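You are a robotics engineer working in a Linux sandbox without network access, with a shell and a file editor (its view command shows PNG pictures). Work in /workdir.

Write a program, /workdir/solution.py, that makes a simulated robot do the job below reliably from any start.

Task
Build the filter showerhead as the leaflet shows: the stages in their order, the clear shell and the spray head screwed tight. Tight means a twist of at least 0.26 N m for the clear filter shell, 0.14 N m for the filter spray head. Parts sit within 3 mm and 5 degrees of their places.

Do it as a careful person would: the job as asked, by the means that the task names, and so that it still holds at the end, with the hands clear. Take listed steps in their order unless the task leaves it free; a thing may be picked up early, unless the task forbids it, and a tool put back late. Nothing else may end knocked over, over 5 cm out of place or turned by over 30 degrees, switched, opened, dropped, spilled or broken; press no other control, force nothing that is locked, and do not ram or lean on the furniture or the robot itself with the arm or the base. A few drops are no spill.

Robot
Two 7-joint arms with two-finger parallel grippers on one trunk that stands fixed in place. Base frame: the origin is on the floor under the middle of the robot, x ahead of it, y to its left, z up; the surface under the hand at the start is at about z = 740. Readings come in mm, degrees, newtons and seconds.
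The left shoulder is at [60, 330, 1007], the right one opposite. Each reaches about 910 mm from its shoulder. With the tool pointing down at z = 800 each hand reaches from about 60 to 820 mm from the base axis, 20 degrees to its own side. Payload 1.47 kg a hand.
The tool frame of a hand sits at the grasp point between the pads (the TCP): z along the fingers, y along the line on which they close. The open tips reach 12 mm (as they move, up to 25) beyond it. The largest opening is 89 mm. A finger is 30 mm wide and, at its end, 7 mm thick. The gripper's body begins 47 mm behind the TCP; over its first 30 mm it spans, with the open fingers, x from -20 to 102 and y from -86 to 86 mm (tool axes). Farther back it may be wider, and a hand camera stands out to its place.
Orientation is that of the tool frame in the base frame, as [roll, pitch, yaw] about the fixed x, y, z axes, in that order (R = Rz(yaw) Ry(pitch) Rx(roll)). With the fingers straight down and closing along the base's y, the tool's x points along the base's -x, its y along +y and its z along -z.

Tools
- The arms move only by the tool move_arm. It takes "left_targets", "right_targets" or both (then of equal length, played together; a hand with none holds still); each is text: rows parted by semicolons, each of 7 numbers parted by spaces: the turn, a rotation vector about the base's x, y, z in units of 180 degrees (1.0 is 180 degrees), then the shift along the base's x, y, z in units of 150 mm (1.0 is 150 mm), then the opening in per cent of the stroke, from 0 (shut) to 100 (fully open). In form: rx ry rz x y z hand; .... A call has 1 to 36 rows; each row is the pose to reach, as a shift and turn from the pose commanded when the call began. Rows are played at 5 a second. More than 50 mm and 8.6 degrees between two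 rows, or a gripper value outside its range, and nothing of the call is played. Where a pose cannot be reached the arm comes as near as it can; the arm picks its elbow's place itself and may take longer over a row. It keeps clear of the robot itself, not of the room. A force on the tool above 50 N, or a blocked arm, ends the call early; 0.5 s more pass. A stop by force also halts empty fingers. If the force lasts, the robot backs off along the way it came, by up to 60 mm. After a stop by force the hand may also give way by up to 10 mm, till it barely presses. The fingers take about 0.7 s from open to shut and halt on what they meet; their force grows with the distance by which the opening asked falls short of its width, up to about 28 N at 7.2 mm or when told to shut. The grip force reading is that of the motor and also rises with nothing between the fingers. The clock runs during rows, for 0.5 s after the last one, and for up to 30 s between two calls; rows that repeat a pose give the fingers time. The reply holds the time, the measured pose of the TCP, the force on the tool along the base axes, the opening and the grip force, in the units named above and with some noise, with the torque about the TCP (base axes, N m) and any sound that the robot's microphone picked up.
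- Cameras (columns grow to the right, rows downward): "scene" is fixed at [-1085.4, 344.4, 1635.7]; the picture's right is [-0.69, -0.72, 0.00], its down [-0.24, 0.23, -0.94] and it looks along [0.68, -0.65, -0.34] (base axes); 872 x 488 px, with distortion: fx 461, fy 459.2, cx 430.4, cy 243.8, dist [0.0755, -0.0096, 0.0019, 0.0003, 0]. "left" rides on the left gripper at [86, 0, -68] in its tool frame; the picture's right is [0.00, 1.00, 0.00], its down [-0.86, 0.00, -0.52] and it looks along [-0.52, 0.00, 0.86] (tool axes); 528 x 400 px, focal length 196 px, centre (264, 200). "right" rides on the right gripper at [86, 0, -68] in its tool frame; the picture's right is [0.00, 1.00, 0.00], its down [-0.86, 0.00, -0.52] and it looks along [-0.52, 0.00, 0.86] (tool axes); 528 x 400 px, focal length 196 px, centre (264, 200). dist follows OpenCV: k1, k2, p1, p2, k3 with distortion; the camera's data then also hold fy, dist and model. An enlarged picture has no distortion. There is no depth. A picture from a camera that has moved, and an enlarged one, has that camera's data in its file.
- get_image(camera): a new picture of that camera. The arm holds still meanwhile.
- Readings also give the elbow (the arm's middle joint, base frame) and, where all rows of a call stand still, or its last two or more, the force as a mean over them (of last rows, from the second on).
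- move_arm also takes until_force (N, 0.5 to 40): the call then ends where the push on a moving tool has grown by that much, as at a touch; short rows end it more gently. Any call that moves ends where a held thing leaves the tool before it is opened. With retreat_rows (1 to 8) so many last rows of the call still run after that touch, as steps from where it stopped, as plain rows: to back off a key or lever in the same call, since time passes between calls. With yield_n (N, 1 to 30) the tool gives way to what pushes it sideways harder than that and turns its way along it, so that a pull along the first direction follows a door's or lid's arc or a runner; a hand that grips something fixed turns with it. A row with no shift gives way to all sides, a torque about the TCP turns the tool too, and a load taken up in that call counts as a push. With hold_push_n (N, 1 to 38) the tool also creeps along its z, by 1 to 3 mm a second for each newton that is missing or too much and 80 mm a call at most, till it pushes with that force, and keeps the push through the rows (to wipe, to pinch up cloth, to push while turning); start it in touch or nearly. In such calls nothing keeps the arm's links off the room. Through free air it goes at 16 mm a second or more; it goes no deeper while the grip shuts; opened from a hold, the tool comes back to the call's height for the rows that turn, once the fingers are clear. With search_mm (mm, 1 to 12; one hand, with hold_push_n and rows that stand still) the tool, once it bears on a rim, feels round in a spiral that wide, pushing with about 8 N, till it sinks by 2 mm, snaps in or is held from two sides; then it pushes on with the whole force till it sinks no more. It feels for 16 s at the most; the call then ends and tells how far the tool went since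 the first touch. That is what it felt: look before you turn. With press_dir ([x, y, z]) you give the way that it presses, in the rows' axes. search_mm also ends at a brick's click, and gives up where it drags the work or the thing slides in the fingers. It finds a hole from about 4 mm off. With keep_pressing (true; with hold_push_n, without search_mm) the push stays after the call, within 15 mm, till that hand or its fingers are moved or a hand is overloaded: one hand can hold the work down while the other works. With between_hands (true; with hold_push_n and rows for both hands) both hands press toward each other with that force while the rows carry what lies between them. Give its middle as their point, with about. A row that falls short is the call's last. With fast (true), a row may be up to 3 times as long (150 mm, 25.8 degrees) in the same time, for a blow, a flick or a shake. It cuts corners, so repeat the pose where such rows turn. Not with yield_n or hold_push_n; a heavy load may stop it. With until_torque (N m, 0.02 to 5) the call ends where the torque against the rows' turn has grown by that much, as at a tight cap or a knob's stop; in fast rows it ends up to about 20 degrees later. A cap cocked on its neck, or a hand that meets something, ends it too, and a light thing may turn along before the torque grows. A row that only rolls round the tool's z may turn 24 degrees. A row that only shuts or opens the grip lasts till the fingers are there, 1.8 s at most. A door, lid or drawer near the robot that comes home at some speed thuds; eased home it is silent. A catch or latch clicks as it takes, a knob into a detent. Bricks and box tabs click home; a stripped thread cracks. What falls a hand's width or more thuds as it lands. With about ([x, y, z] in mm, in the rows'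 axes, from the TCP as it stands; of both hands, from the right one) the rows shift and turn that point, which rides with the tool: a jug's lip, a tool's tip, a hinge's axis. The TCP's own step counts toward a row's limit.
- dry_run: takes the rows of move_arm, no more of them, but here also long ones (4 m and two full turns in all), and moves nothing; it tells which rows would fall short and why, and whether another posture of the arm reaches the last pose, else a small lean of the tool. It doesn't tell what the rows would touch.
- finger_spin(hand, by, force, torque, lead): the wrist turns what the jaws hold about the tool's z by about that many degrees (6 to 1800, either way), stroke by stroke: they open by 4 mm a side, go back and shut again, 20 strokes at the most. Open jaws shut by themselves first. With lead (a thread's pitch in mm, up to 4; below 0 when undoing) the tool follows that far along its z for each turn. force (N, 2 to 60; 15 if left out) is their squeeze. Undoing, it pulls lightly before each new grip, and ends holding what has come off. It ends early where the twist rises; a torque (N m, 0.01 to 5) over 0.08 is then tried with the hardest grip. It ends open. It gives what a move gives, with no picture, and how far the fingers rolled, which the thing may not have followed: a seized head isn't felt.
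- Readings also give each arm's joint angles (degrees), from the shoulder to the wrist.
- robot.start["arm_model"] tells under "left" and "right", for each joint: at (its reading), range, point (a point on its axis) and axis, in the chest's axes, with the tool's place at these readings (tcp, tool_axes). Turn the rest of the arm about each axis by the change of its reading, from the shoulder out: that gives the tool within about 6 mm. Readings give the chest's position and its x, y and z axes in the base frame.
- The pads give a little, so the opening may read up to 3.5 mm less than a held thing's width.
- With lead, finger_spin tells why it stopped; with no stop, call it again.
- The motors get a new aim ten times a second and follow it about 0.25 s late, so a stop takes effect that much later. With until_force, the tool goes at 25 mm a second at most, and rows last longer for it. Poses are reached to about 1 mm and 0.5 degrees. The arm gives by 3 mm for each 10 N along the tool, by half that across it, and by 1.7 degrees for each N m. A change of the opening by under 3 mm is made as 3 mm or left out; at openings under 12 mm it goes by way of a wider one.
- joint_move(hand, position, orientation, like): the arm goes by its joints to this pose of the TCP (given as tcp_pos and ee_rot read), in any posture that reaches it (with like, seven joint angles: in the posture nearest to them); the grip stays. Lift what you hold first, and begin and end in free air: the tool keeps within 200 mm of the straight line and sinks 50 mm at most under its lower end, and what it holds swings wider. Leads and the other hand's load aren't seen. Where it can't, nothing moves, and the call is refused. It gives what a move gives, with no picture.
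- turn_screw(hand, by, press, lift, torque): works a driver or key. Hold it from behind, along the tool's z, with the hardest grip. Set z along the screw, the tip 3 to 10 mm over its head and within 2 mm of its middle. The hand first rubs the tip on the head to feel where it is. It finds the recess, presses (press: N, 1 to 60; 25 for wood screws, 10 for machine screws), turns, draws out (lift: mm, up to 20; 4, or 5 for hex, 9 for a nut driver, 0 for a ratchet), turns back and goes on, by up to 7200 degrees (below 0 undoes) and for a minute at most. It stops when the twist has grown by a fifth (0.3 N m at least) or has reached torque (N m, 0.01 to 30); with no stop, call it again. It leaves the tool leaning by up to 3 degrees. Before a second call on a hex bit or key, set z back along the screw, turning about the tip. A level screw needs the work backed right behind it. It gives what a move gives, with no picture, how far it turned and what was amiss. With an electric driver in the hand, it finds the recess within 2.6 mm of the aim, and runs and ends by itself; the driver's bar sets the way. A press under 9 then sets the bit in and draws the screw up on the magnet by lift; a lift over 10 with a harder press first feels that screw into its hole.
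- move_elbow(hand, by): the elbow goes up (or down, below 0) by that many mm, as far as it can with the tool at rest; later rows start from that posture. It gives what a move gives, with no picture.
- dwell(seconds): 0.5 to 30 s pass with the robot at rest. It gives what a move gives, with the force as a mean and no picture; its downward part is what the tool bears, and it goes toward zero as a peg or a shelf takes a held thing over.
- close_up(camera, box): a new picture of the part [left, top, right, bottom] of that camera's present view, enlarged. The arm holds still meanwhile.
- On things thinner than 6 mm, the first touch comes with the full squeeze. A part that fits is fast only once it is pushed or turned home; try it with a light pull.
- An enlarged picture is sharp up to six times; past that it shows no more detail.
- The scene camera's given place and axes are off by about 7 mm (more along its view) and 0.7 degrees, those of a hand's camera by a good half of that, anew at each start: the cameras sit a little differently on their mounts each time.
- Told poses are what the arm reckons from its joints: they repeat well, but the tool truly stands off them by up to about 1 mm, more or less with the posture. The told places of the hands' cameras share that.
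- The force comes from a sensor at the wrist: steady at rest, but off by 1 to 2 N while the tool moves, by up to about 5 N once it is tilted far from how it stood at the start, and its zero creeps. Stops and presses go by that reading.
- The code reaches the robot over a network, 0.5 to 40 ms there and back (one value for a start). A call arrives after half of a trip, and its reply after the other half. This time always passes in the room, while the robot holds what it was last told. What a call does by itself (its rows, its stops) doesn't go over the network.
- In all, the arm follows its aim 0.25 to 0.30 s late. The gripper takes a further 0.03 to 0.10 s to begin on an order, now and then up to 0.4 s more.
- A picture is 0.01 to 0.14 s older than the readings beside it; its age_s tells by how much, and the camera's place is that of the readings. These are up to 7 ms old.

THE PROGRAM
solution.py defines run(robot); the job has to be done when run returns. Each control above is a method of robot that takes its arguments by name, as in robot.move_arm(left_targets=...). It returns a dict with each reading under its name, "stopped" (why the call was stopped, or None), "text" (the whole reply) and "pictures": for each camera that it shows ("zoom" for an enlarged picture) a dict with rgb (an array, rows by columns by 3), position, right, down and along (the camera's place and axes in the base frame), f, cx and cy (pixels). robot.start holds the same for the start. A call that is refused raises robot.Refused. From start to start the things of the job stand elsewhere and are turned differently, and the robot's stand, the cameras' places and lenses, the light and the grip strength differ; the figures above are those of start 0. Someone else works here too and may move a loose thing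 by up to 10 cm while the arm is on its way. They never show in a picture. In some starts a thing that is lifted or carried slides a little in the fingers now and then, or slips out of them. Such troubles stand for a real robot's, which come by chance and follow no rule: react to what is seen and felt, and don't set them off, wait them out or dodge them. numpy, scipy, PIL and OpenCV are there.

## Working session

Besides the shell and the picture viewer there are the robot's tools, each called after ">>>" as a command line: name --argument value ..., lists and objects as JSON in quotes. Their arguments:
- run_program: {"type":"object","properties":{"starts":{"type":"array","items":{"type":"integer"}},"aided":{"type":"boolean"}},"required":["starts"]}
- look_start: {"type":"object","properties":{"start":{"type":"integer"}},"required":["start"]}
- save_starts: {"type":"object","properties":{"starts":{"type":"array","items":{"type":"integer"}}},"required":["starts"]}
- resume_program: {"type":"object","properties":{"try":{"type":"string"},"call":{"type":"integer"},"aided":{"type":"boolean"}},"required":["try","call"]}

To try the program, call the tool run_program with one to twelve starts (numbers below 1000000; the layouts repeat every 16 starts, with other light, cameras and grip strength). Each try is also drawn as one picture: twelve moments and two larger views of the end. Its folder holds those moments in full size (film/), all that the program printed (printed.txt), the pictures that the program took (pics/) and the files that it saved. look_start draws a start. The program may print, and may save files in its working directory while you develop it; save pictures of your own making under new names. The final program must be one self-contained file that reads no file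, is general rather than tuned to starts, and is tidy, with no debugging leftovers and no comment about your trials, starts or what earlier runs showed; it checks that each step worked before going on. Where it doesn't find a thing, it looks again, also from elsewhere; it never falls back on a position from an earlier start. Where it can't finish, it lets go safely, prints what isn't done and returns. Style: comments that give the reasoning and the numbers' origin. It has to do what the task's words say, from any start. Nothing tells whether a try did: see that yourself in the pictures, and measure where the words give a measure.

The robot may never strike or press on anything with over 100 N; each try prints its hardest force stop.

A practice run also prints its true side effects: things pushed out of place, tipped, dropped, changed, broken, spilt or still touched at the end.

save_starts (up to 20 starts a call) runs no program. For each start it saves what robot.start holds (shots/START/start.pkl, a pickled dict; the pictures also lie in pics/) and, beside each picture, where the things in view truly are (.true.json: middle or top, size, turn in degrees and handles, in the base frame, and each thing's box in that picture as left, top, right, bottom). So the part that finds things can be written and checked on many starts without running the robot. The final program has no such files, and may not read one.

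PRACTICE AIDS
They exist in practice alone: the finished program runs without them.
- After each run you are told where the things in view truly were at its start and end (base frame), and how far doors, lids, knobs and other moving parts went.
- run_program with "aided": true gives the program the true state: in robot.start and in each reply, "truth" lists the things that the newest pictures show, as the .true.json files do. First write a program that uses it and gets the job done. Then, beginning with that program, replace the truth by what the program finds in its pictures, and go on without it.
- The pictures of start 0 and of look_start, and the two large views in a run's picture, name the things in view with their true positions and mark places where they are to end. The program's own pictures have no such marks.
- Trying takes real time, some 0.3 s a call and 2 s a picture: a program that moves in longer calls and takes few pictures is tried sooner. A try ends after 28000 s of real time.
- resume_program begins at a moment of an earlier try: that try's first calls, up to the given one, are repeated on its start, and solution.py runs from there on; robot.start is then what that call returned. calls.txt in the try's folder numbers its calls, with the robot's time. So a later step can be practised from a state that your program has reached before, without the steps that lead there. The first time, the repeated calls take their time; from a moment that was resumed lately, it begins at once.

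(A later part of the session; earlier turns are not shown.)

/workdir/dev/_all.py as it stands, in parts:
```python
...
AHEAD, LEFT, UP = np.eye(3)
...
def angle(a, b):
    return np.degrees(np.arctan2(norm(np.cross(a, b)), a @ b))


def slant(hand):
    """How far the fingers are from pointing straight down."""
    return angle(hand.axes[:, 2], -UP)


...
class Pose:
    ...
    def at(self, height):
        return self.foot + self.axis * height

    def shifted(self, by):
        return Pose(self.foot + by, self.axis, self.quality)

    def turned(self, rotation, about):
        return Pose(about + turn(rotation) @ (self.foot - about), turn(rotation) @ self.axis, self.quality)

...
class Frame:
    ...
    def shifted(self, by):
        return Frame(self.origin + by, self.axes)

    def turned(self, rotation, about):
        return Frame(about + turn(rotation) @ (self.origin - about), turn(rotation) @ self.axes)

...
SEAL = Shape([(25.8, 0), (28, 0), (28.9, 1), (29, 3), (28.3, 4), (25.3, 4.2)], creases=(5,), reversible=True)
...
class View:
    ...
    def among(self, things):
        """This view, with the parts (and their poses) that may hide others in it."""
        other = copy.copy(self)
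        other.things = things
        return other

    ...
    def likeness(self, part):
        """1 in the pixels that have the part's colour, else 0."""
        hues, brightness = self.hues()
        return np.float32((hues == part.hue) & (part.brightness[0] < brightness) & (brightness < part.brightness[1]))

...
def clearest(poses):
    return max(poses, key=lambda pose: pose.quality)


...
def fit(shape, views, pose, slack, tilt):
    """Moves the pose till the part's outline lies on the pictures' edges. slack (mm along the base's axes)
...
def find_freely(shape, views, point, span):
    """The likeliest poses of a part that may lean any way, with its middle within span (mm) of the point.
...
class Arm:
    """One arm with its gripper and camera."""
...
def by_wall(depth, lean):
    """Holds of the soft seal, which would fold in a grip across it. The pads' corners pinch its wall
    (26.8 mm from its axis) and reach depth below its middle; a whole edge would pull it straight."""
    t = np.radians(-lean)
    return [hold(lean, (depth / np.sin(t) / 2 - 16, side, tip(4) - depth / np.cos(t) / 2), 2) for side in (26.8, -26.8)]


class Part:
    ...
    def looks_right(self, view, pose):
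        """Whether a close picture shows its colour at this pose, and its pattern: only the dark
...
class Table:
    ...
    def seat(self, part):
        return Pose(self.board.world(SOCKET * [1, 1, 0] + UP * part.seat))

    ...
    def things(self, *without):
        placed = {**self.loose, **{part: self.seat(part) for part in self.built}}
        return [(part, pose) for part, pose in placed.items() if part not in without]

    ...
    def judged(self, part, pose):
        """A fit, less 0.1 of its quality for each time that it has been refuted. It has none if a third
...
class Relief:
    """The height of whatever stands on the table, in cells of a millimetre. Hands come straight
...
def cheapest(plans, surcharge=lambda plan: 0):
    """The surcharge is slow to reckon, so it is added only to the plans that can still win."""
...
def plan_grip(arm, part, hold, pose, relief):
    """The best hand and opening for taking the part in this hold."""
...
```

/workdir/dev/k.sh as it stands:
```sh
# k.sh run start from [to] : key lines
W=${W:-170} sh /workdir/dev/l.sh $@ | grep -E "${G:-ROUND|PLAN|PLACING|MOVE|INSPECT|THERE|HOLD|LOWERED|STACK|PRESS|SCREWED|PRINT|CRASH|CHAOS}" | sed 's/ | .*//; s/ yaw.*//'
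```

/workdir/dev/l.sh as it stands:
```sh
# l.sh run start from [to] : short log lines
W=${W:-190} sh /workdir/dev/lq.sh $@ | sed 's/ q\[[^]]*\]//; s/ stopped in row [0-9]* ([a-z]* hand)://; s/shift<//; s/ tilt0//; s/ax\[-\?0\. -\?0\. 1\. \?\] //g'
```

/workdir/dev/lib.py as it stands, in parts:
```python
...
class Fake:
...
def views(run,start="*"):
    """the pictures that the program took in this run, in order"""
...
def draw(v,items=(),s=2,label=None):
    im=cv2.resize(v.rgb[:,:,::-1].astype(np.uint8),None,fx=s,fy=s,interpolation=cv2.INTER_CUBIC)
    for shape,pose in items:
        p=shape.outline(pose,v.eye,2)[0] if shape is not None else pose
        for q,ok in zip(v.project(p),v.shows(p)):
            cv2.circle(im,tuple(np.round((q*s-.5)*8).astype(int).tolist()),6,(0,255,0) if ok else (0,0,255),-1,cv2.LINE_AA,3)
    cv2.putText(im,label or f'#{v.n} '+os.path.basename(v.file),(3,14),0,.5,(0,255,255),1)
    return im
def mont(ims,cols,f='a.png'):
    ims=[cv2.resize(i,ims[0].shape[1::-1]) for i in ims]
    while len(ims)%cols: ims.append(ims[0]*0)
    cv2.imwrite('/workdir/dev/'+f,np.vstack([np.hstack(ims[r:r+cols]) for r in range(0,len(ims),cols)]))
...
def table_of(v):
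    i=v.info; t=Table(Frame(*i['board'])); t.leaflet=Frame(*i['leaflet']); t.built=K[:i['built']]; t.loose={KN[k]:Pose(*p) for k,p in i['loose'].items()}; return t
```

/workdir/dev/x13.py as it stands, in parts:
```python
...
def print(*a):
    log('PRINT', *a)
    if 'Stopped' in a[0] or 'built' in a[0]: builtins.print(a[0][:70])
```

```bash
cd /workdir/dev; for s in 96 97 98 99 100 101 102 103 105 106 107 109; do echo == $s; grep -E "CHAOS|Trouble" ../runs/107_start$s/log.txt | grep -v "chaos" | tr -s ' ' | cut -c1-100 | head -9; done; sh k.sh 107 100 120 220 | cut -c1-170
```

```text
== 96
#110 CHAOS seal carry [560.6 -88.2 939.2] ax[-0. 0. 1.] q0.88
#281 CHAOS copper stage carry [560.4 -87.6 909.1] ax[ 0. -0. 1.] q0.91
#351 CHAOS upper screen over [561. -88.2 889.5] ax[-0. 0. 1.] q0.89
#369 PRINT Trouble with the shell: the arm was stopped on its way: stopped in row 6 (right hand): th
== 97
#86 CHAOS base over [468.8 9. 823.1] ax[0. 0. 1.] q0.86
#182 CHAOS seal carry [381.1 109.2 807.3] ax[0. 0. 1.] q0.84
#335 CHAOS lower screen over [469.6 8.6 889.4] ax[-0.01 0. 1. ] q0.89
#356 CHAOS cotton stage over [469.7 9. 889.3] ax[-0. -0. 1.] q0.92
#551 CHAOS restrictor over [470.2 8.9 912.3] ax[-0. -0. 1.] q0.89
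== 98
#105 CHAOS base carry [ 550.2 -146.4 852.6] ax[-0. -0. 1.] q0.85
#329 CHAOS cotton stage carry [ 564.7 -175.2 896.1] ax[ 0. -0.04 1. ] q0.92
#404 PRINT Trouble with the cotton stage: it isn't where it was.
#481 CHAOS copper stage over [ 550.7 -145.4 889.9] ax[ 0. -0. 1.] q0.94
#557 CHAOS upper screen carry [ 534. -175.3 899. ] ax[-0. 0. 1.] q0.80
== 99
#123 CHAOS seal over [515.1 13.8 816.2] ax[-0. -0.01 1. ] q0.80
#205 CHAOS lower screen over [514.3 13.2 890.3] ax[-0. 0. 1.] q0.91
#225 CHAOS cotton stage carry [ 562.9 -107.4 857.8] ax[-0. -0.12 0.99] q0.88
#292 CHAOS copper stage over [515.4 13.9 889.4] ax[ 0. -0. 1.] q0.93
#310 CHAOS carbon stage carry [515.2 13.7 959. ] ax[0.01 0. 1. ] q0.90
== 100
#116 CHAOS seal carry [610.6 -62.9 901.6] ax[0. 0. 1.] q0.84
#276 PRINT Trouble with the seal: the seal isn't in sight.
#309 PRINT Trouble with the seal: the seal isn't in sight.
#353 PRINT Trouble with the seal: the seal isn't in sight.
#395 PRINT Trouble with the seal: the seal isn't in sight.
#435 PRINT Trouble with the seal: the seal isn't in sight.
#469 PRINT Trouble with the seal: the seal isn't in sight.
#494 PRINT Trouble with the seal: there is no room to take it.
#527 PRINT Trouble with the seal: the seal isn't in sight.
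== 101
#131 CHAOS seal carry [456.4 -81.8 932.5] ax[0.06 0.22 0.97] q0.93
#170 PRINT Trouble with the seal: there is no room to take it.
#195 PRINT Trouble with the seal: there is no room to take it.
#229 PRINT Trouble with the seal: the seal isn't in sight.
#261 PRINT Trouble with the seal: the seal isn't in sight.
#298 PRINT Trouble with the seal: there is no room to take it.
#340 PRINT Trouble with the seal: the seal isn't in sight.
#377 PRINT Trouble with the seal: there is no room to take it.
#417 PRINT Trouble with the seal: the seal isn't in sight.
== 102
#81 CHAOS base over [469.6 -39.6 822.7] ax[-0. -0. 1.] q0.88
#151 CHAOS seal carry [469.4 -40.1 918.1] ax[0.01 0. 1. ] q0.82
#190 PRINT Trouble with the seal: the seal isn't in sight.
#223 PRINT Trouble with the seal: the seal isn't in sight.
#258 PRINT Trouble with the seal: the seal isn't in sight.
#293 PRINT Trouble with the seal: the seal isn't in sight.
#326 PRINT Trouble with the seal: the seal isn't in sight.
#361 PRINT Trouble with the seal: the seal isn't in sight.
#396 PRINT Trouble with the seal: the seal isn't in sight.
== 103
#136 CHAOS seal over [568.4 -40. 812.6] ax[-0. -0. 1.] q0.85
#359 PRINT Trouble with the copper stage: the arm was stopped on its way: stopped in row 4 (left han
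#396 CHAOS copper stage carry [630.9 112.6 795.6] ax[0. 0. 1.] q0.90
#485 CHAOS mineral stage carry [566. 112.8 777.4] ax[0. 0. 1.] q0.90
#578 CHAOS shell over [568.8 -39.2 909.2] ax[ 0. -0. 1.] q0.77
#633 PRINT Trouble with the restrictor: it doesn't lie as it seemed to.
== 105
#254 CHAOS lower screen carry [505.6 -39. 857.8] ax[ 0. -0. 1.] q0.86
#326 CHAOS cotton stage over [550.4 53.6 888.9] ax[-0. 0. 1.] q0.92
#407 CHAOS mineral stage over [550.6 53.9 889.2] ax[ 0. -0. 1.] q0.92
== 106
#108 CHAOS seal carry [519.2 59.9 940. ] ax[-0. 0.01 1. ] q0.86
#206 PRINT Trouble with the seal: the seal isn't in sight.
#238 PRINT Trouble with the seal: the seal isn't in sight.
#269 PRINT Trouble with the seal: the seal isn't in sight.
#294 PRINT Trouble with the seal: there is no room to take it.
#327 PRINT Trouble with the seal: the seal isn't in sight.
#358 PRINT Trouble with the seal: the seal isn't in sight.
#392 PRINT Trouble with the seal: the seal isn't in sight.
#424 PRINT Trouble with the seal: the seal isn't in sight.
== 107
#81 PRINT Trouble with the base: it isn't where it was.
#162 CHAOS seal carry [469.4 -39.9 949.7] ax[-0. 0. 1.] q0.89
#205 PRINT Trouble with the seal: the seal isn't in sight.
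#231 PRINT Trouble with the seal: there is no room to take it.
#268 PRINT Trouble with the seal: there is no room to take it.
#305 PRINT Trouble with the seal: there is no room to take it.
#346 PRINT Trouble with the seal: the seal isn't in sight.
#383 PRINT Trouble with the seal: there is no room to take it.
#421 PRINT Trouble with the seal: there is no room to take it.
== 109
#143 CHAOS seal carry [418.3 59.5 949.2] ax[0.01 0. 1. ] q0.83
#171 PRINT Trouble with the seal: there is no room to take it.
#203 PRINT Trouble with the seal: the seal isn't in sight.
#235 PRINT Trouble with the seal: the seal isn't in sight.
#267 PRINT Trouble with the seal: the seal isn't in sight.
#299 PRINT Trouble with the seal: the seal isn't in sight.
#331 PRINT Trouble with the seal: the seal isn't in sight.
#365 PRINT Trouble with the seal: the seal isn't in sight.
#397 PRINT Trouble with the seal: the seal isn't in sight.
#121 STACK seal [-0.66 -0.25 10.09] [610.4 -63. 787.6] ax[-0.61 -0.23 0.76] q0.25 ERR[7.2 1.5 0.2] true tilt 30
#124 STACK seal [-0.57 0.25 14.42] [610.5 -62.5 791.9] ax[-0.65 -0.12 0.75] q0.65 ERR[7.1 2.3 4.5] true tilt 30
#124 PRESS right [105, 300]
#182 STACK seal [0.28 -0.89 66.4 ] [610.8 -63.4 843.9] ax[-0.6 0.72 0.35] q0.10 ERR[10.5 -0.9 58.7] true tilt 44
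#185 STACK seal [0.32 -0.34 20.33] [610.8 -62.8 797.9] ax[-0.8 0.2 0.57] q0.35 ERR[10.2 -1.4 13. ] true tilt 44
#189 STACK seal [-0.56 -0.15 15.99] [610. -62.7 793.5] ax[-0.64 0.17 0.75] q0.75 ERR[9.6 -1.3 9.1] true tilt 44
#189 PRESS right [105, 300]
```

```bash
cd /workdir/dev; for s in 96 97 99 100 101 102 103 106 107 109; do echo == $s; grep -E "CHAOS seal|STACK seal|ROUND seal|PRESS" ../runs/107_start$s/log.txt | tr -s ' ' | cut -c1-150 | head -7; done; grep "stopped" ../runs/107_start{96,103}/log.txt | grep -v PRINT | cut -c1-420
cat > t60.py <<'EOF'
from lib import *
ims=[]
for st in (100,101,109):
    V=views(107,st)
    W=[v for v in V if v.info['part']=='seal' and v.info['why'] in('seen_on_stack','advance')][:4]
    ims+=[draw(v,s=.75) for v in W]
mont(ims,4)
EOF
python t60.py
```

```text
== 96
#110 CHAOS seal carry [560.6 -88.2 939.2] ax[-0. 0. 1.] q0.88
#115 STACK seal [-0.48 -0.82 17.78] [560.1 -88.8 795.3] ax[-0.4 0.46 0.8 ] q0.45 ERR[ 3.2 -1.9 6.9] true tilt 22 yaw -103.0
#118 STACK seal [-0.12 -0.26 11.88] [560.5 -88.3 789.4] ax[-0.42 0.28 0.87] q0.85 ERR[ 3.6 -1.7 1.2] true tilt 22 yaw -103.0
#118 PRESS right [210, 30]
#216 STACK seal [-0.04 0.37 0.67] [560.4 -87.9 778.2] ax[ 0.02 -0.01 1. ] q0.45 ERR[-0.5 0.1 0.3] true tilt 0 yaw -98.0
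#219 STACK seal [ 0.43 -0.04 -0.03] [560.9 -88.3 777.5] ax[-0.01 0.01 1. ] q1.00 ERR[-0.1 -0.3 -0.4] true tilt 0 yaw -98.0
== 97
#182 CHAOS seal carry [381.1 109.2 807.3] ax[0. 0. 1.] q0.84
#187 STACK seal [ 0.32 -0.97 0. ] [469.5 8.6 777.5] ax[0. 0. 1.] q-0.10 ERR[ 90.5 -102.4 25.6] true tilt 7 yaw -90.0
#190 STACK seal [-0.04 -0.25 0. ] [469.1 9.3 777.5] ax[0. 0. 1.] q-0.10 ERR[ 90.1 -101.7 25.6] true tilt 7 yaw -90.0
#192 STACK seal [-0.3 -0.31 0. ] [468.9 9.3 777.5] ax[0. 0. 1.] q-0.10 ERR[ 89.9 -101.7 25.6] true tilt 7 yaw -90.0
#200 ROUND seal [468.5 9.4 777.4] ax[ 0.17 -0.14 0.98] q0.40 ERR[ 89.8 -101.9 25.5] true tilt 7 yaw -90.0
#234 STACK seal [-0.43 0.79 11.75] [469. 10.2 789.3] ax[ 0.1 -0.04 0.99] q0.45 ERR[0.2 0.1 1.4] true tilt 5 yaw 169.0
#237 STACK seal [-0.35 0.31 10.05] [469.1 9.7 787.6] ax[0.09 0.03 0.99] q1.00 ERR[ 0.3 -0.2 -0.3] true tilt 5 yaw 169.0
== 99
#123 CHAOS seal over [515.1 13.8 816.2] ax[-0. -0.01 1. ] q0.80
#128 STACK seal [-1.52 -0.66 12.49] [513.9 13.6 790.3] ax[0.26 0.14 0.95] q0.45 ERR[-0.5 -0.1 4.3] true tilt 12 yaw -105.0
#131 STACK seal [-1.41 -0.05 8.33] [514.1 14.2 786.1] ax[ 0.27 -0.04 0.96] q1.00 ERR[-0.4 0.2 0.1] true tilt 12 yaw -105.0
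#131 PRESS right [15, 195]
#183 STACK seal [ 1.2 -0.23 1.78] [515.2 14. 779.6] ax[-0.07 0.01 1. ] q0.45 ERR[0.1 0. 1.7] true tilt 0 yaw -107.0
#186 STACK seal [ 0.63 0. -0.18] [514.7 14.2 777.6] ax[ 0.02 -0.01 1. ] q1.00 ERR[-0.3 0.2 -0.3] true tilt 0 yaw -107.0
== 100
#116 CHAOS seal carry [610.6 -62.9 901.6] ax[0. 0. 1.] q0.84
#121 STACK seal [-0.66 -0.25 10.09] [610.4 -63. 787.6] ax[-0.61 -0.23 0.76] q0.25 ERR[7.2 1.5 0.2] true tilt 30 yaw -95.0
#124 STACK seal [-0.57 0.25 14.42] [610.5 -62.5 791.9] ax[-0.65 -0.12 0.75] q0.65 ERR[7.1 2.3 4.5] true tilt 30 yaw -95.0
#124 PRESS right [105, 300]
#182 STACK seal [ 0.28 -0.89 66.4 ] [610.8 -63.4 843.9] ax[-0.6 0.72 0.35] q0.10 ERR[10.5 -0.9 58.7] true tilt 44 yaw -104.0
#185 STACK seal [ 0.32 -0.34 20.33] [610.8 -62.8 797.9] ax[-0.8 0.2 0.57] q0.35 ERR[10.2 -1.4 13. ] true tilt 44 yaw -104.0
#189 STACK seal [-0.56 -0.15 15.99] [610. -62.7 793.5] ax[-0.64 0.17 0.75] q0.75 ERR[ 9.6 -1.3 9.1] true tilt 44 yaw -104.0
== 101
#131 CHAOS seal carry [456.4 -81.8 932.5] ax[0.06 0.22 0.97] q0.93
#136 STACK seal [-0.47 -0.98 48.2 ] [468.4 -90.9 825.5] ax[-0.61 0.66 0.44] q0.10 ERR[ 9.1 -2.5 40.4] true tilt 43 yaw -6.0
#139 STACK seal [-0.4 -0.26 19.83] [468.5 -90.2 797.1] ax[-0.77 0.26 0.58] q0.35 ERR[ 8.9 -2.6 12.4] true tilt 43 yaw -6.0
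#141 STACK seal [-0.58 -0.32 19.83] [468.3 -90.2 797.1] ax[-0.77 0.26 0.58] q0.35 ERR[ 8.7 -2.7 12.4] true tilt 43 yaw -6.0
#148 ROUND seal [472.3 -88.7 764.7] ax[-0.48 -0.08 0.87] q0.43 ERR[ 13.3 -1.9 -19.4] true tilt 43 yaw -6.0
#164 ROUND seal [459.2 -87.2 785. ] ax[-0.64 0.22 0.73] q0.82 ERR[-0.1 0.3 0.5] true tilt 43 yaw -6.0
#172 STACK seal [-0.04 -1.42 41.97] [468.8 -91.3 819.3] ax[-0.66 0.59 0.47] q0.15 ERR[ 9.5 -3.1 34.2] true tilt 43 yaw -6.0
== 102
#151 CHAOS seal carry [469.4 -40.1 918.1] ax[0.01 0. 1. ] q0.82
#156 STACK seal [-0.19 -0.79 30.28] [469.6 -40.6 807.5] ax[-0.74 0.34 0.58] q0.20 ERR[ 8. -0.9 21.7] true tilt 38 yaw -102.0
#159 STACK seal [-0.44 -0.19 17.17] [469.4 -40. 794.4] ax[-0.75 0.06 0.66] q0.50 ERR[ 7.8 -0.9 8.8] true tilt 38 yaw -102.0
#161 STACK seal [-0.45 -0.18 17.17] [469.4 -40. 794.4] ax[-0.75 0.06 0.66] q0.50 ERR[ 7.8 -0.9 8.8] true tilt 38 yaw -102.0
#168 ROUND seal [473.7 -42.6 761.7] ax[-0.44 0.27 0.86] q0.47 ERR[ 12.8 -3.1 -23.5] true tilt 38 yaw -102.0
#192 STACK seal [-0.11 -0.85 33.23] [469.7 -40.7 810.5] ax[-0.73 0.39 0.56] q0.20 ERR[ 8.2 -0.9 24.6] true tilt 38 yaw -102.0
#195 STACK seal [-0.35 -0.28 17.13] [469.4 -40.1 794.4] ax[-0.75 0.06 0.66] q0.50 ERR[ 7.9 -1. 8.7] true tilt 38 yaw -102.0
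== 103
#136 CHAOS seal over [568.4 -40. 812.6] ax[-0. -0. 1.] q0.85
#141 STACK seal [2.6 4.73 6.37] [571.4 -35.5 783.7] ax[-0.26 -0.17 0.95] q0.45 ERR[ 2.9 4.2 -2.3] true tilt 16 yaw -89.0
#144 STACK seal [1.58 2.07 6.39] [570.4 -38.1 783.8] ax[-0.3 -0.15 0.94] q1.00 ERR[ 1.8 1.5 -2.3] true tilt 16 yaw -89.0
#144 PRESS left [210, 30]
#280 STACK seal [-0.09 -1.81 0.7 ] [570.3 -40. 778.1] ax[-0.03 -0.03 1. ] q0.45 ERR[ 1.3 1. -0.8] true tilt 2 yaw -77.0
#283 STACK seal [-0.62 -2.34 0.34] [569.8 -40.5 777.7] ax[-0.02 -0.02 1. ] q1.00 ERR[ 0.8 0.5 -1.2] true tilt 2 yaw -77.0
== 106
#108 CHAOS seal carry [519.2 59.9 940. ] ax[-0. 0.01 1. ] q0.86
#113 STACK seal [ 0.4 0.23 16.8 ] [519. 60.2 794.5] ax[0.68 0.01 0.73] q0.25 ERR[-6.6 -0.8 7. ] true tilt 31 yaw -77.0
#116 STACK seal [ 0.41 -0.06 15.46] [519. 59.9 793.1] ax[0.68 0.05 0.73] q0.65 ERR[-6.6 -1. 5.7] true tilt 31 yaw -77.0
#116 PRESS left [15, 195]
#176 STACK seal [0.15 0.57 0. ] [519.2 60.5 777.7] ax[0. 0. 1.] q-0.10 ERR[-8.8 -2.5 -7.2] true tilt 37 yaw -69.0
#179 STACK seal [ 0.24 0.43 -0.01] [519.3 60.4 777.7] ax[0.06 0.13 0.99] q-0.05 ERR[-8.6 -2.4 -7.2] true tilt 37 yaw -69.0
#181 STACK seal [-0.11 0.51 16.06] [518.9 60.4 793.7] ax[0.69 0.23 0.68] q0.30 ERR[-7.6 -2.1 8.2] true tilt 37 yaw -69.0
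== 107
#162 CHAOS seal carry [469.4 -39.9 949.7] ax[-0. 0. 1.] q0.89
#167 STACK seal [ 0.04 -0.32 56.87] [469.4 -40.5 834. ] ax[-0.18 0.91 0.38] q0.10 ERR[ 8.1 -6.5 48.8] true tilt 43 yaw 6.0
#170 STACK seal [ 0.04 0.08 18.24] [469.4 -40.1 795.4] ax[-0.58 0.58 0.57] q0.20 ERR[ 7.2 -6.8 10.5] true tilt 43 yaw 6.0
#172 STACK seal [-0.12 0. 16.86] [469.3 -40.1 794. ] ax[-0.52 0.57 0.64] q0.35 ERR[ 7.2 -6.9 9.3] true tilt 43 yaw 6.0
#179 ROUND seal [469.6 -39.8 775.4] ax[-0.01 -0.03 1. ] q0.69 ERR[ 8.6 -7.8 -8.5] true tilt 43 yaw 6.0
#191 ROUND seal [461.8 -43.1 766.2] ax[0.35 0.15 0.92] q0.47 ERR[ 1.6 -10.8 -17.8] true tilt 43 yaw 6.0
#207 STACK seal [ 0.18 -0.48 -98.75] [469.6 -40.6 678.4] ax[-0.78 -0.58 0.23] q0.05 ERR[ 6.9 -9.8 -107.2] true tilt 43 yaw 6.0
== 109
#143 CHAOS seal carry [418.3 59.5 949.2] ax[0.01 0. 1. ] q0.83
#148 STACK seal [ 1.02 -0.97 25.22] [419.9 58.9 802.7] ax[-0.81 0.09 0.58] q0.15 ERR[10.2 0.1 17.9] true tilt 43 yaw -104.0
#151 STACK seal [ 0.81 -0.4 19.81] [419.7 59.5 797.3] ax[-0.8 -0.03 0.59] q0.40 ERR[10. 0.4 12.5] true tilt 43 yaw -104.0
#153 STACK seal [ 0.58 -0.39 19.81] [419.5 59.5 797.3] ax[-0.8 -0.03 0.59] q0.40 ERR[ 9.8 0.4 12.5] true tilt 43 yaw -104.0
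#161 ROUND seal [411. 59.4 781.7] ax[-0.63 0.06 0.77] q0.51 ERR[ 1.6 0.5 -2.7] true tilt 43 yaw -104.0
#173 STACK seal [ 0.93 0.85 46.35] [419.8 60.7 823.8] ax[-0.77 -0.46 0.45] q0.15 ERR[10.2 0.8 38.8] true tilt 43 yaw -104.0
#176 STACK seal [ 1.03 0.22 19.79] [419.9 60.1 797.3] ax[-0.8 -0.04 0.59] q0.40 ERR[10.2 1. 12.5] true tilt 43 yaw -104.0
../runs/107_start96/log.txt:#88       shift<lower<insert<advance r t141.0/245 p[560.1 -88.3 837.9] w105 tilt1 F[-0.2 -0.2 -0.1] T[0.04 0.   0.  ] op11.5 g22.6 q[  5  26  23 107 -13  49 -41] stopped in row 8 (right hand): the force on the tool changed by as much as was asked; the commanded pose now lies on the row's line, as far along as the tool got
../runs/107_start96/log.txt:#192       shift<lower<press<advance r t333.7/450 p[ 585.1 -102.8  806.7] w210 tilt0 F[0.7 0.1 1.8] T[ 0.01  0.   -0.02] op41.6 g0.7 q[ 34  31 -11 103   8  47  48] stopped in row 1 (right hand): the held thing left the tool; the commanded pose is now the measured one
../runs/107_start96/log.txt:#202       shift<lower<press<advance r t352.4/467 p[536.2 -73.8 806.7] w30 tilt0 F[-0.1  0.1  2. ] T[-0.09  0.02 -0.01] op42.9 g0.8 q[   7   27   23  111  -15   44 -111] stopped in row 10 (right hand): the force on the tool changed by as much as was asked; the commanded pose now lies on the row's line, as far along as the tool got
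../runs/107_start96/log.txt:#203       shift<lower<press<advance r t354.4/472 p[536.5 -73.6 806.7] w30 tilt0 F[-1.7 -0.3  3.6] T[-0.08  0.05 -0.04] op42.9 g1.6 q[   7   28   23  111  -15   44 -111] stopped in row 7 (right hand): the force on the tool changed by as much as was asked; the commanded pose now lies on the row's line, as far along as the tool got
../runs/107_start96/log.txt:#369       follow<travel<vantage<locate_stack r t627.5/802 p[ 607.  -258.1  875.6] w105 tilt18 F[ 0.2 -0.1  1. ] T[-0.05  0.02 -0.02] op0.0 g17.0 q[-10  18  13 112  18  46 -84] stopped in row 6 (right hand): the held thing left the tool; the commanded pose is now the measured one
../runs/107_start96/log.txt:#416       shift<lower<insert<advance r t729.3/939 p[560.5 -86.8 865.6] w75 tilt79 F[0.  0.2 1.7] T[ 0.23  0.04 -0.1 ] op53.1 g22.7 q[ 48  60   2  68 -60 110 -44] stopped in row 30 (right hand): the force on the tool changed by as much as was asked; the commanded pose now lies on the row's line, as far along as the tool got
../runs/107_start96/log.txt:#451       roll<screw<advance<build r t806.7/1090 p[560.7 -88.  862.6] w81 tilt1 F[ 0.4 -0.7  1.2] T[-0.07 -0.03 -0.03] op53.6 g23.1 q[ 11  24  17 104  -9  53 -67] stopped in row 24 (right hand): the torque grew by the amount asked; the commanded pose is now the measured one
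../runs/107_start96/log.txt:#542       roll<screw<insert<advance r t976.4/1431 p[561.  -87.6 949.2] w13 tilt0 F[ 0.7 -0.3  2.5] T[ 0.03 -0.06 -0.05] op57.6 g23.0 q[   1   20   29   98  -10   66 -135] stopped in row 6 (right hand): the torque grew by the amount asked; the commanded pose is now the measured one
../runs/107_start103/log.txt:#85       shift<lower<let_go<move r t153.9/282 p[ 479.3 -165.2  805.1] w90 tilt1 F[-0.2 -0.3  0. ] T[-0.08  0.02 -0.01] op51.1 g27.4 q[ -2  13  24 132 -10  37 -60] stopped in row 7 (right hand): the force on the tool changed by as much as was asked; the commanded pose now lies on the row's line, as far along as the tool got
../runs/107_start103/log.txt:#86       shift<lower<let_go<move r t155.0/284 p[ 479.4 -165.1  805. ] w90 tilt1 F[-0.1 -0.2 -0.2] T[-0.05 -0.01  0.  ] op51.1 g27.5 q[ -2  13  24 132 -10  37 -60] stopped in row 3 (right hand): the force on the tool changed by as much as was asked; the commanded pose now lies on the row's line, as far along as the tool got
../runs/107_start103/log.txt:#110       shift<lower<insert<advance r t195.7/330 p[568.7 -40.5 838.5] w116 tilt1 F[ 0.5  0.  -0.6] T[0.01 0.01 0.  ] op12.0 g28.0 q[  4  33  30  98 -19  53 -22] stopped in row 9 (right hand): the force on the tool changed by as much as was asked; the commanded pose now lies on the row's line, as far along as the tool got
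../runs/107_start103/log.txt:#148       shift<grip<press<advance l t266.2/410 p[595.4 -24.7 811.2] w210 tilt0 F[1.6 0.3 1.4] T[ 0.   -0.01  0.01] op44.4 g3.5 q[ 47  45 -18  81  15  57  55] stopped in row 2 (left hand): the held thing left the tool; the commanded pose is now the measured one
../runs/107_start103/log.txt:#149       shift<lower<press<advance l t267.8/414 p[596.2 -24.2 808.1] w210 tilt0 F[1.4 0.4 0.8] T[-0.02  0.    0.03] op42.0 g1.2 q[ 46  45 -18  81  15  57  55] stopped in row 4 (left hand): the held thing left the tool; the commanded pose is now the measured one
../runs/107_start103/log.txt:#158       shift<lower<press<advance l t284.2/434 p[545.8 -53.  811.9] w30 tilt0 F[-0.3 -0.5 -0.1] T[ 0.07 -0.02 -0.01] op49.9 g0.1 q[  25   40   17   89  -13   53 -104] stopped in row 8 (left hand): the force on the tool changed by as much as was asked; the commanded pose now lies on the row's line, as far along as the tool got
../runs/107_start103/log.txt:#159       shift<lower<press<advance l t286.3/439 p[546.2 -54.  811.8] w30 tilt1 F[-1.  -1.7  3. ] T[-0.06 -0.13 -0.05] op42.8 g26.6 q[  24   39   18   90  -13   52 -104] stopped in row 8 (left hand): the force on the tool changed by as much as was asked; the commanded pose now lies on the row's line, as far along as the tool got
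../runs/107_start103/log.txt:#206       shift<lower<press<advance l t369.2/539 p[596.8 -23.6 806.2] w210 tilt0 F[ 1.7 -1.3  1.2] T[ 0.   -0.02  0.03] op42.8 g1.6 q[ 45  45 -16  80  13  56  56] stopped in row 4 (left hand): the held thing left the tool; the commanded pose is now the measured one
../runs/107_start103/log.txt:#218       shift<lower<press<advance l t392.5/571 p[545.6 -52.  809.5] w30 tilt0 F[-0.5 -0.5  1.2] T[-0.08 -0.04 -0.03] op47.5 g16.1 q[  23   40   19   89  -16   54 -103] stopped in row 1 (left hand): the held thing left the tool; the commanded pose is now the measured one
../runs/107_start103/log.txt:#264       shift<grip<press<advance l t476.5/676 p[594.3 -24.1 813.9] w210 tilt0 F[1.4 0.5 2.6] T[-0.12  0.02  0.  ] op43.2 g1.0 q[ 42  43 -11  81   9  57  58] stopped in row 2 (left hand): the held thing left the tool; the commanded pose is now the measured one
../runs/107_start103/log.txt:#266       shift<lower<press<advance l t481.7/695 p[596.1 -23.6 806. ] w210 tilt1 F[1.2 0.1 1.9] T[-0.1  -0.02  0.02] op42.8 g2.1 q[ 41  44 -11  81  10  56  58] stopped in row 1 (left hand): the held thing left the tool; the commanded pose is now the measured one
../runs/107_start103/log.txt:#359       shift<pick<fetch<advance l t649.2/900 p[643.8 143.4 794.4] w90 tilt1 F[-0.2  0.   0.5] T[-0.04 -0.03  0.  ] op14.4 g3.7 q[ 28  39 -13  92  11  50 -79] stopped in row 4 (left hand): the held thing left the tool; the commanded pose is now the measured one
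../runs/107_start103/log.txt:#619       roll<screw<advance<build r t1128.3/1501 p[568.9 -39.8 864.1] w81 tilt0 F[ 0.3  1.2 -0.9] T[-0.07  0.01 -0.03] op54.0 g27.6 q[ 29  28   0  97   0  55 -69] stopped in row 24 (right hand): the torque grew by the amount asked; the commanded pose is now the measured one
../runs/107_start103/log.txt:#658       shift<lower<insert<advance r t1190.8/1579 p[568.9 -32.1 927.7] w90 tilt9 F[-0.2  0.2 -0.8] T[-0.05 -0.04 -0.01] op13.2 g27.5 q[ 29  28   6  85 -12  71 -51] stopped in row 6 (right hand): the force on the tool changed by as much as was asked; the commanded pose now lies on the row's line, as far along as the tool got
../runs/107_start103/log.txt:#659       shift<lower<insert<advance r t1192.1/1583 p[569.6 -31.1 927.7] w90 tilt9 F[-0.5 -0.1 -0.1] T[-0.05 -0.02 -0.01] op13.2 g27.9 q[ 29  28   6  85 -12  72 -51] stopped in row 4 (right hand): the force on the tool changed by as much as was asked; the commanded pose now lies on the row's line, as far along as the tool got
../runs/107_start103/log.txt:#664       shift<lower<insert<advance r t1197.2/1592 p[568.8 -32.1 927.7] w90 tilt9 F[-0.2  0.1 -0.6] T[-0.03 -0.04 -0.02] op13.2 g28.2 q[ 29  28   6  85 -12  71 -51] stopped in row 5 (right hand): the force on the tool changed by as much as was asked; the commanded pose now lies on the row's line, as far along as the tool got
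../runs/107_start103/log.txt:#665       shift<lower<insert<advance r t1198.5/1596 p[569.4 -31.2 927.6] w90 tilt9 F[-0.2  0.1 -0.8] T[-0.03 -0.04 -0.02] op13.2 g28.3 q[ 29  28   6  85 -12  71 -51] stopped in row 4 (right hand): the force on the tool changed by as much as was asked; the commanded pose now lies on the row's line, as far along as the tool got
../runs/107_start103/log.txt:#735       roll<screw<insert<advance l t1331.2/1866 p[569.3 -40.3 948.9] w167 tilt0 F[0.3 0.5 1.3] T[-0.1  -0.03 -0.03] op57.1 g27.8 q[ 49  34 -19  75  11  73  18] stopped in row 34 (left hand): the torque grew by the amount asked; the commanded pose is now the measured one
```

View /workdir/dev/a.png

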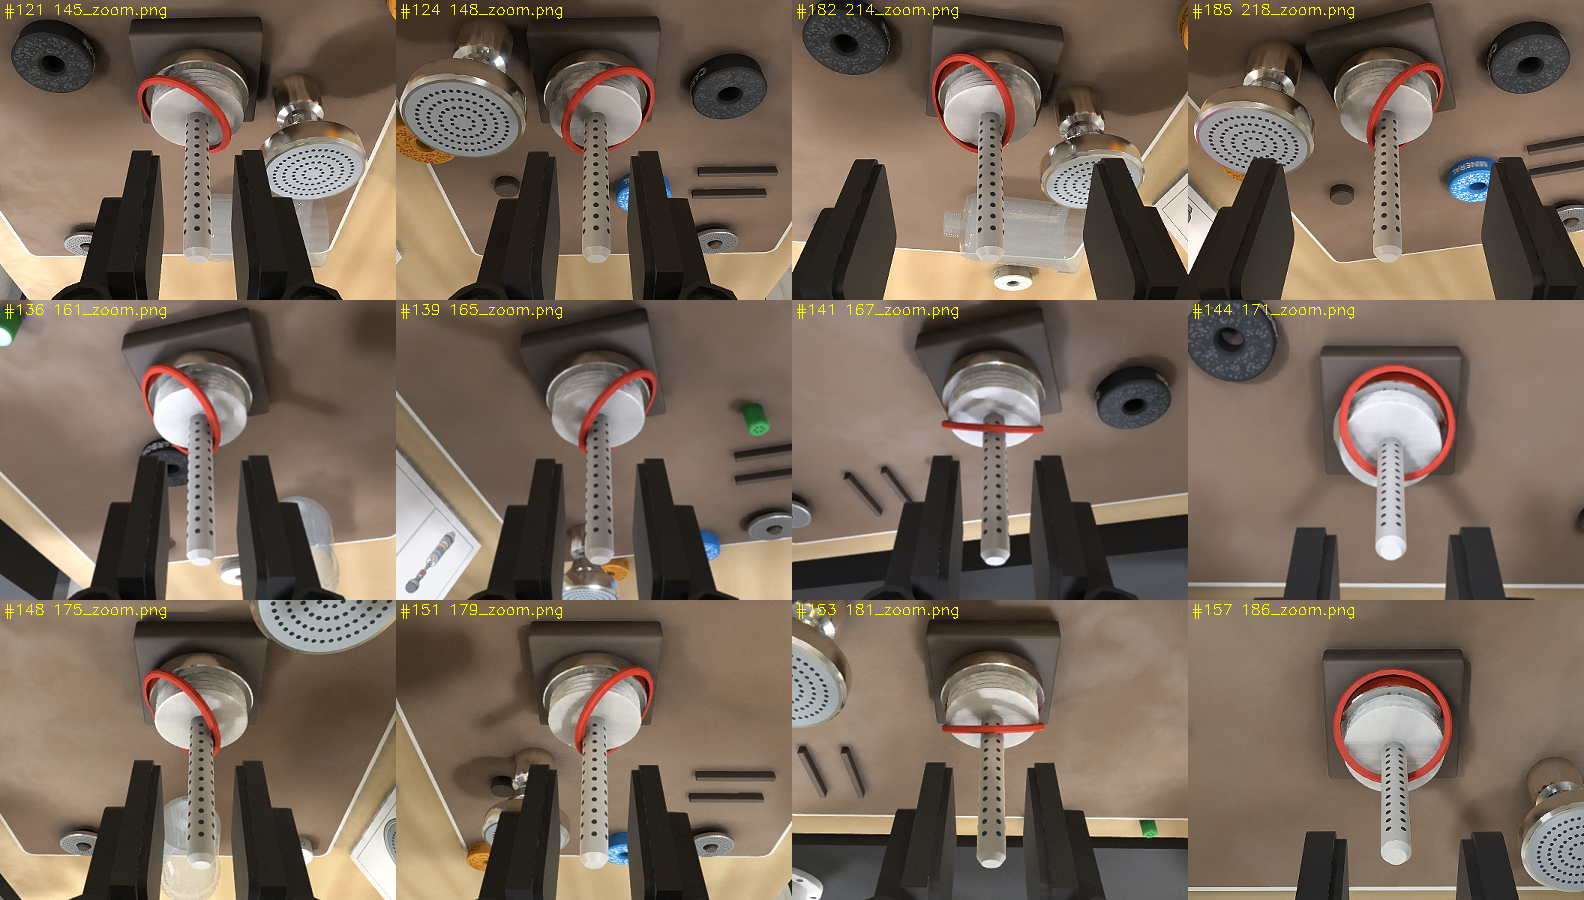

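```bash
cd /workdir/dev; cat > t61.py <<'EOF'
from lib import *
import _all,copy
_all.log=lambda *a:None
seal=KN['seal']
for st in (100,101,102,106,107,109):
    V=views(107,st)
    W=[v for v in V if v.info['part']=='seal' and v.info['why']=='advance']
    for k in (0,3):
        vs=W[k:k+3]; t=table_of(vs[0]); t.loose.pop(seal,None); tr=vs[0].info['truths']['seal']
        vs=[v.among(t.things(seal)) for v in vs]
        ms=[]
        for v in vs:
            m=copy.copy(v); m.rgb=v.rgb*0+v.likeness(seal)[...,None]*200; ms.append(m)
        point=t.seat(seal).shifted(UP*10).at(2)
        p=clearest(t.judged(seal,p) for p in find_freely(SEAL,ms,point,30))
        print(st,p,'err',p.at(2.1)-tr['centre'],round(angle(p.axis,UP)),tr['tilt'],[seal.looks_right(v,p) for v in vs])
EOF
OMP_NUM_THREADS=1 python t61.py; cat src/30_arm.py | sed -n 1,110p; sed -n 108,159p src/10_head.py
```

```text
100 [600.9 -60.9 784.6] ax[-0.67  0.12  0.73] q0.58 err [0.52 0.3  0.14] 43 44 [np.True_, np.True_, np.True_]
100 [601.  -61.  784.5] ax[-0.67  0.12  0.73] q0.59 err [0.62 0.21 0.06] 43 44 [np.True_, np.True_, np.True_]
101 [458.9 -87.3 784.6] ax[-0.63  0.23  0.74] q0.46 err [-0.45  0.21  0.18] 42 43 [np.True_, np.True_, np.True_]
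101 [458.8 -87.4 784.7] ax[-0.62  0.23  0.75] q0.47 err [-0.52  0.09  0.24] 42 43 [np.True_, np.True_, np.True_]
102 [461.4 -39.4 785.5] ax[-0.6   0.05  0.8 ] q0.53 err [ 0.09 -0.29  0.14] 37 38 [np.True_, np.True_, np.True_]
102 [461.3 -39.3 785.3] ax[-0.6   0.05  0.79] q0.50 err [ 0.07 -0.17  0.01] 37 38 [np.True_, np.True_, np.True_]
106 [526.9  62.6 785.4] ax[0.56 0.18 0.81] q0.52 err [ 0.07 -0.02  0.08] 36 37 [np.True_, np.True_, np.True_]
106 [526.2  63.  785. ] ax[0.59 0.17 0.79] q0.51 err [-0.59  0.36 -0.3 ] 38 37 [np.True_, np.True_, np.True_]
107 [462.9 -32.5 784. ] ax[-0.46  0.5   0.73] q0.50 err [ 0.9   0.58 -0.5 ] 43 43 [np.True_, np.True_, np.True_]
107 [462.7 -32.6 783.4] ax[-0.45  0.5   0.74] q0.48 err [ 0.76  0.44 -1.07] 43 43 [np.True_, np.True_, np.True_]
109 [409.5  59.3 784.2] ax[-0.68 -0.03  0.74] q0.56 err [ 0.04  0.19 -0.29] 43 43 [np.True_, np.True_, np.True_]
109 [409.6  59.3 784.2] ax[-0.68 -0.03  0.74] q0.57 err [ 0.22  0.28 -0.21] 43 43 [np.True_, np.True_, np.True_]
# ----------------------------------------------------------------- the robot

STROKE = 88.8  # what the opening reads when the fingers are wide open
# A hand's camera in its tool frame; the axes are right, down and along.
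CAMERA = Frame([86.5, 0.5, -67.0], np.array([[0, 1, 0], [-0.8565, 0, -0.5162], [-0.5162, 0, 0.8565]]).T)
FRONT_BOXES = 7  # so many of hand_boxes lie in front of the camera
SHOULDER, REST = (60, 330), (330, 430)  # of the left arm; a resting hand stands in front of its shoulder


def tip(opening):
    """How far the fingertips reach beyond the TCP: they swing on links of 55 mm,
    from 12 mm when open to 25 mm at most."""
    return np.sqrt(55 ** 2 - (opening / 2 - 8.9) ** 2) - 30


def hand_boxes(opening):
    """The hand as boxes (lowest and highest corner) in the tool frame: from the robot's
    description, and farther back as measured in pictures."""
    y, z = opening / 2, tip(opening)
    finger = [((-16, y, z - 42), (16, y + 7, z)),  # pad
              ((-8, y + 7, z - 42), (8, y + 13, z - 8)),  # its backing
              ((-15, y + 2, z - 66), (15, y + 24, z - 42))]  # knuckle
    finger += [((a[0], -b[1], a[2]), (b[0], -a[1], b[2])) for a, b in finger]
    return np.array(finger + [((-21, -54, -80), (21, 54, -47)),  # palm
                              ((-8, -y - 44, -95), (8, y + 44, -47)),  # outer links
                              ((-61, -59, -150), (41, 59, -76)),  # body
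                              ((67, -25, -108), (108, 25, -56)),  # camera
                              ((30, -12, -138), (93, 12, -88)),  # its strut
                              ((-55, -55, -210), (55, 55, -150)),  # flange
                              ((-75, -75, -340), (75, 75, -210))], float)  # wrist


@functools.lru_cache(maxsize=None)
def hand_cloud(opening):
    """Points on the hand's surface in the tool frame: 3 mm apart on the fingers, 7 mm elsewhere."""
    faces = []
    for low, high in hand_boxes(opening):
        ticks = [np.linspace(a, b, int((b - a) / (3 if high[2] > 0 else 7)) + 2) for a, b in zip(low, high)]
        points = np.stack(np.meshgrid(*ticks), -1).reshape(-1, 3)
        faces.append(points[((points == low) | (points == high)).any(1)])
    return np.concatenate(faces)


def behind_hand(hand, opening, eye, points):
    """Which points the hand hides from its own camera at eye."""
    eye, rays = hand.local(eye), (points - eye) @ hand.axes + 1e-9
    hidden = np.zeros(points.shape[:-1], bool)
    for box in hand_boxes(opening)[:FRONT_BOXES]:
        low, high = (box[0] - eye) / rays, (box[1] - eye) / rays
        enter, leave = np.minimum(low, high).max(-1), np.maximum(low, high).min(-1)
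        hidden |= (enter < leave) & (enter < 1) & (leave > 0)
    return hidden


def viewpoint(point, axes, distance, right=0.0, down=0.0):
    """The hand with these axes whose camera sees the point at this distance,
    so many degrees right of and under the picture's middle."""
    ray = unit(np.r_[np.tan(np.radians([right, down])), 1])
    return Frame(point - axes @ CAMERA.world(ray * distance), axes)


class Arm:
    """One arm with its gripper and camera."""

    def __init__(self, robot, side):
        self.robot, self.side, self.sign = robot, side, 1 if side == "left" else -1
        self.model = {name: np.array(value) for name, value in robot.start["arm_model"][side].items()}
        self.chest = np.array(robot.start["chest position"])
        self.lens = robot.start["pictures"][side]
        self.mount_error = np.zeros(6)
        self.offset = np.zeros(3)  # of this arm's told places from the frame that both arms share
        self.gap = STROKE  # the opening asked for
        self.part = self.hold = None  # what the hand holds, and its pose in the tool frame
        self.askew = False  # whether it has been seen not to have that pose
        self.brown = None  # the board's tint in this arm's camera
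        self.missed = []  # poses that it didn't reach in the present step
        self.read(robot.start)

    def read(self, reply):
        position, orientation, self.force, self.torque, self.joints = (
            np.array(reply[f"{self.side}_{name}"], float)
            for name in ("tcp_pos", "ee_rot", "wrist_force", "wrist_torque", "joint angles"))
        self.hand = Frame(position - self.offset, Rotation.from_euler("xyz", orientation, degrees=True).as_matrix())
        self.opening = float(reply[self.side + "_opening"])
        self.stopped = reply.get("stopped")
        trace(self, reply)  #DEV

    # -- kinematics

    def forward(self, joints):
        """The hand at these joint angles, and each joint's point and axis."""
        rotation, shift, points, axes = np.eye(3), self.chest, [], []
        turns = turn(self.model["axis"] * (joints - self.model["at"])[:, None])
        for point, axis, own in zip(self.model["point"], self.model["axis"], turns):
            points.append(rotation @ point + shift)
            axes.append(rotation @ axis)
            rotation, shift = rotation @ own, points[-1] - rotation @ own @ point
        hand = Frame(rotation @ self.model["tcp"] + shift, rotation @ self.model["tool_axes"].T)
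        return hand, np.array(points), np.array(axes)

    def winding(self, hand):
        """The hand's heading, counted toward the arm's own side from -30 to 330 degrees:
        that is the last joint's range, so a hand must never turn through -30."""
        return (self.sign * (bearing(hand.axes[:, 1]) - 90) + 30) % 360 - 30

    def posture(self, hand):
        """Joint angles with the elbow up that put the hand there; None where it is out of reach."""
        azimuth = -self.sign * bearing(hand.world(-UP * 250) - self.chest - self.model["point"][0])
        joints = np.array([azimuth, 0, 0, 115, 0, 65, azimuth - 180 + self.winding(hand)])
        freedom = np.array([1, 1, 0.3, 1, 1, 1, 1])

def joined(rows):
    """Joins the arrays that stand in the same column of these rows."""
    return [np.concatenate(column) for column in zip(*rows)]


class Pose:
    """Where a round part is: the middle of its lower end, and its axis."""

    def __init__(self, foot, axis=UP, quality=0.0):
        self.foot, self.axis, self.quality = np.array(foot, float), unit(np.array(axis, float)), quality

    def at(self, height):
        return self.foot + self.axis * height

    def shifted(self, by):
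        return Pose(self.foot + by, self.axis, self.quality)

    def turned(self, rotation, about):
        return Pose(about + turn(rotation) @ (self.foot - about), turn(rotation) @ self.axis, self.quality)

    def reversed(self, height):
        """End for end, for a part of this height."""
        return Pose(self.at(height), -self.axis, self.quality)

    def __repr__(self):  #DEV
        return f"{np.round(self.foot, 1)} ax{np.round(self.axis, 3)} q{self.quality:.2f}"  #DEV


class Frame:
    """A place and axes: those of a hand's tool, of the board or of the leaflet."""

    def __init__(self, origin, axes):
        self.origin, self.axes = np.array(origin, float), axes

    def shifted(self, by):
        return Frame(self.origin + by, self.axes)

    def turned(self, rotation, about):
        return Frame(about + turn(rotation) @ (self.origin - about), turn(rotation) @ self.axes)

    def world(self, thing):
        """Points or a pose, from this frame to the base frame."""
        if isinstance(thing, Pose):
            return Pose(self.world(thing.foot), self.axes @ thing.axis, thing.quality)
        return self.origin + thing @ self.axes.T

    def local(self, thing):
        """Points or a pose, from the base frame to this one."""
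        return Frame(-self.origin @ self.axes, self.axes.T).world(thing)
```

```bash
cd /workdir/dev; cat > t62.py <<'EOF'
from lib import *
import _all,copy,time
_all.log=lambda *a:None
seal=KN['seal']
def rolled(depth,lean,roll):
    t = np.radians(-lean); out=[]
    for h in by_wall(depth,lean):
        p=h.at(2)*[1,0,1]
        out.append(h.turned(np.cross(h.axis,LEFT)*roll*np.sign(h.foot[1]),p))
    return out
cases=[]
for st in (100,101,102,106,107,109,96):
    V=views(107,st)
    W=[v for v in V if v.info['part']=='seal' and v.info['why']=='seen_on_stack'][:2]
    t=table_of(W[0]); t.loose.pop(seal,None); tr=W[0].info['truths']['seal']
    vs=[v.among(t.things(seal)) for v in W]; ms=[]
    for v in vs:
        m=copy.copy(v); m.rgb=v.rgb*0+v.likeness(seal)[...,None]*200; ms.append(m)
    p=clearest(t.judged(seal,p) for p in find_freely(SEAL,ms,t.seat(seal).at(12),30))
    p=fit(SEAL,vs,p,(3,3,3),4); t.loose[seal]=p
    print(st,p,tr['tilt'],round(angle(p.axis,UP)), p.at(2.1)-tr['centre'])
    cases.append((st,t.board.origin,t.board.axes,t.leaflet.origin,t.leaflet.axes,{k.name:(q.foot,q.axis) for k,q in t.loose.items()}))
    arms=[Arm(Fake(st%16),s) for s in ('left','right')]
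    relief=Relief(t,[seal]+t.built)
    for depth in (3,4.5):
      for lean in (-48,-35,-22):
        row=[]
        for roll in (-50,-35,-20,0,20,35,50):
            g=cheapest([plan_grip(a,seal,h,p,relief) for h in rolled(depth,lean,roll) for a in arms])
            row.append('   -   ' if not g.arm else f'{g.cost:3.0f}/{slant(g.hand):2.0f} ')
        print('  ',depth,lean,*row)
pickle.dump(cases,open('askew.pkl','wb'))
EOF
OMP_NUM_THREADS=1 python t62.py
```

```text
100 [603.9 -63.7 786.6] ax[-0.49 -0.09  0.87] q0.86 30 30 [ 0.84  1.11 -0.6 ]
   3 -48    -       -       -       -    110/74     -       -   
   3 -35    -       -       -       -       -       -       -   
   3 -22    -       -       -       -       -       -       -   
   4.5 -48    -       -       -       -       -       -       -   
   4.5 -35    -       -       -       -       -       -       -   
   4.5 -22    -       -       -       -       -       -       -   
101 [459.1 -87.  785.3] ax[-0.65  0.23  0.73] q0.75 43 43 [-0.27  0.49  0.79]
   3 -48    -       -       -       -       -       -       -   
   3 -35    -       -       -       -       -     18/ 8   29/15 
   3 -22    -       -       -       -       -     23/ 7     -   
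   4.5 -48    -       -       -       -       -       -       -   
   4.5 -35    -       -       -       -       -     24/ 8   29/15 
   4.5 -22    -       -       -       -       -     31/17     -   
102 [461.  -39.4 785.4] ax[-0.62  0.06  0.78] q0.74 38 38 [-0.28 -0.32  0.07]
   3 -48    -       -       -       -       -       -       -   
   3 -35    -       -       -       -       -     22/11     -   
   3 -22    -       -       -       -       -       -       -   
   4.5 -48    -       -       -       -       -       -       -   
   4.5 -35    -       -       -       -       -       -       -   
   4.5 -22    -       -       -       -       -       -       -   
106 [526.2  60.7 787. ] ax[0.52 0.03 0.85] q0.81 31 31 [ 0.27 -0.23 -0.24]
   3 -48    -       -       -       -       -       -       -   
   3 -35    -       -       -       -       -       -       -   
   3 -22    -       -       -       -       -     27/17     -   
   4.5 -48    -       -       -       -       -       -       -   
   4.5 -35    -       -       -       -       -       -       -   
   4.5 -22    -       -       -       -       -       -       -   
107 [462.9 -32.5 784.2] ax[-0.46  0.51  0.72] q0.87 43 44 [ 0.94  0.59 -0.3 ]
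   3 -48    -       -       -       -       -       -       -   
   3 -35    -       -       -       -       -       -     24/15 
   3 -22    -       -       -       -       -       -       -   
   4.5 -48    -       -       -       -       -       -       -   
   4.5 -35    -       -       -       -       -       -       -   
   4.5 -22    -       -       -       -       -       -       -   
109 [409.6  58.5 784.7] ax[-0.68 -0.02  0.73] q0.83 43 43 [ 0.14 -0.55  0.26]
   3 -48    -       -       -       -       -       -       -   
   3 -35    -       -       -       -       -     19/ 8   24/15 
   3 -22    -       -       -       -       -     18/ 7     -   
   4.5 -48    -       -       -       -       -       -       -   
   4.5 -35    -       -       -       -       -       -       -   
   4.5 -22    -       -       -       -       -       -     44/16 
96 [557.  -85.8 787.8] ax[-0.28  0.21  0.94] q0.63 22 21 [ 0.36  0.61 -0.26]
   3 -48    -       -       -       -       -       -       -   
   3 -35    -       -       -       -       -       -       -   
   3 -22    -       -       -       -       -       -       -   
   4.5 -48    -       -       -       -       -       -       -   
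   4.5 -35    -       -       -       -       -       -       -   
   4.5 -22    -       -       -       -       -       -       -   
```

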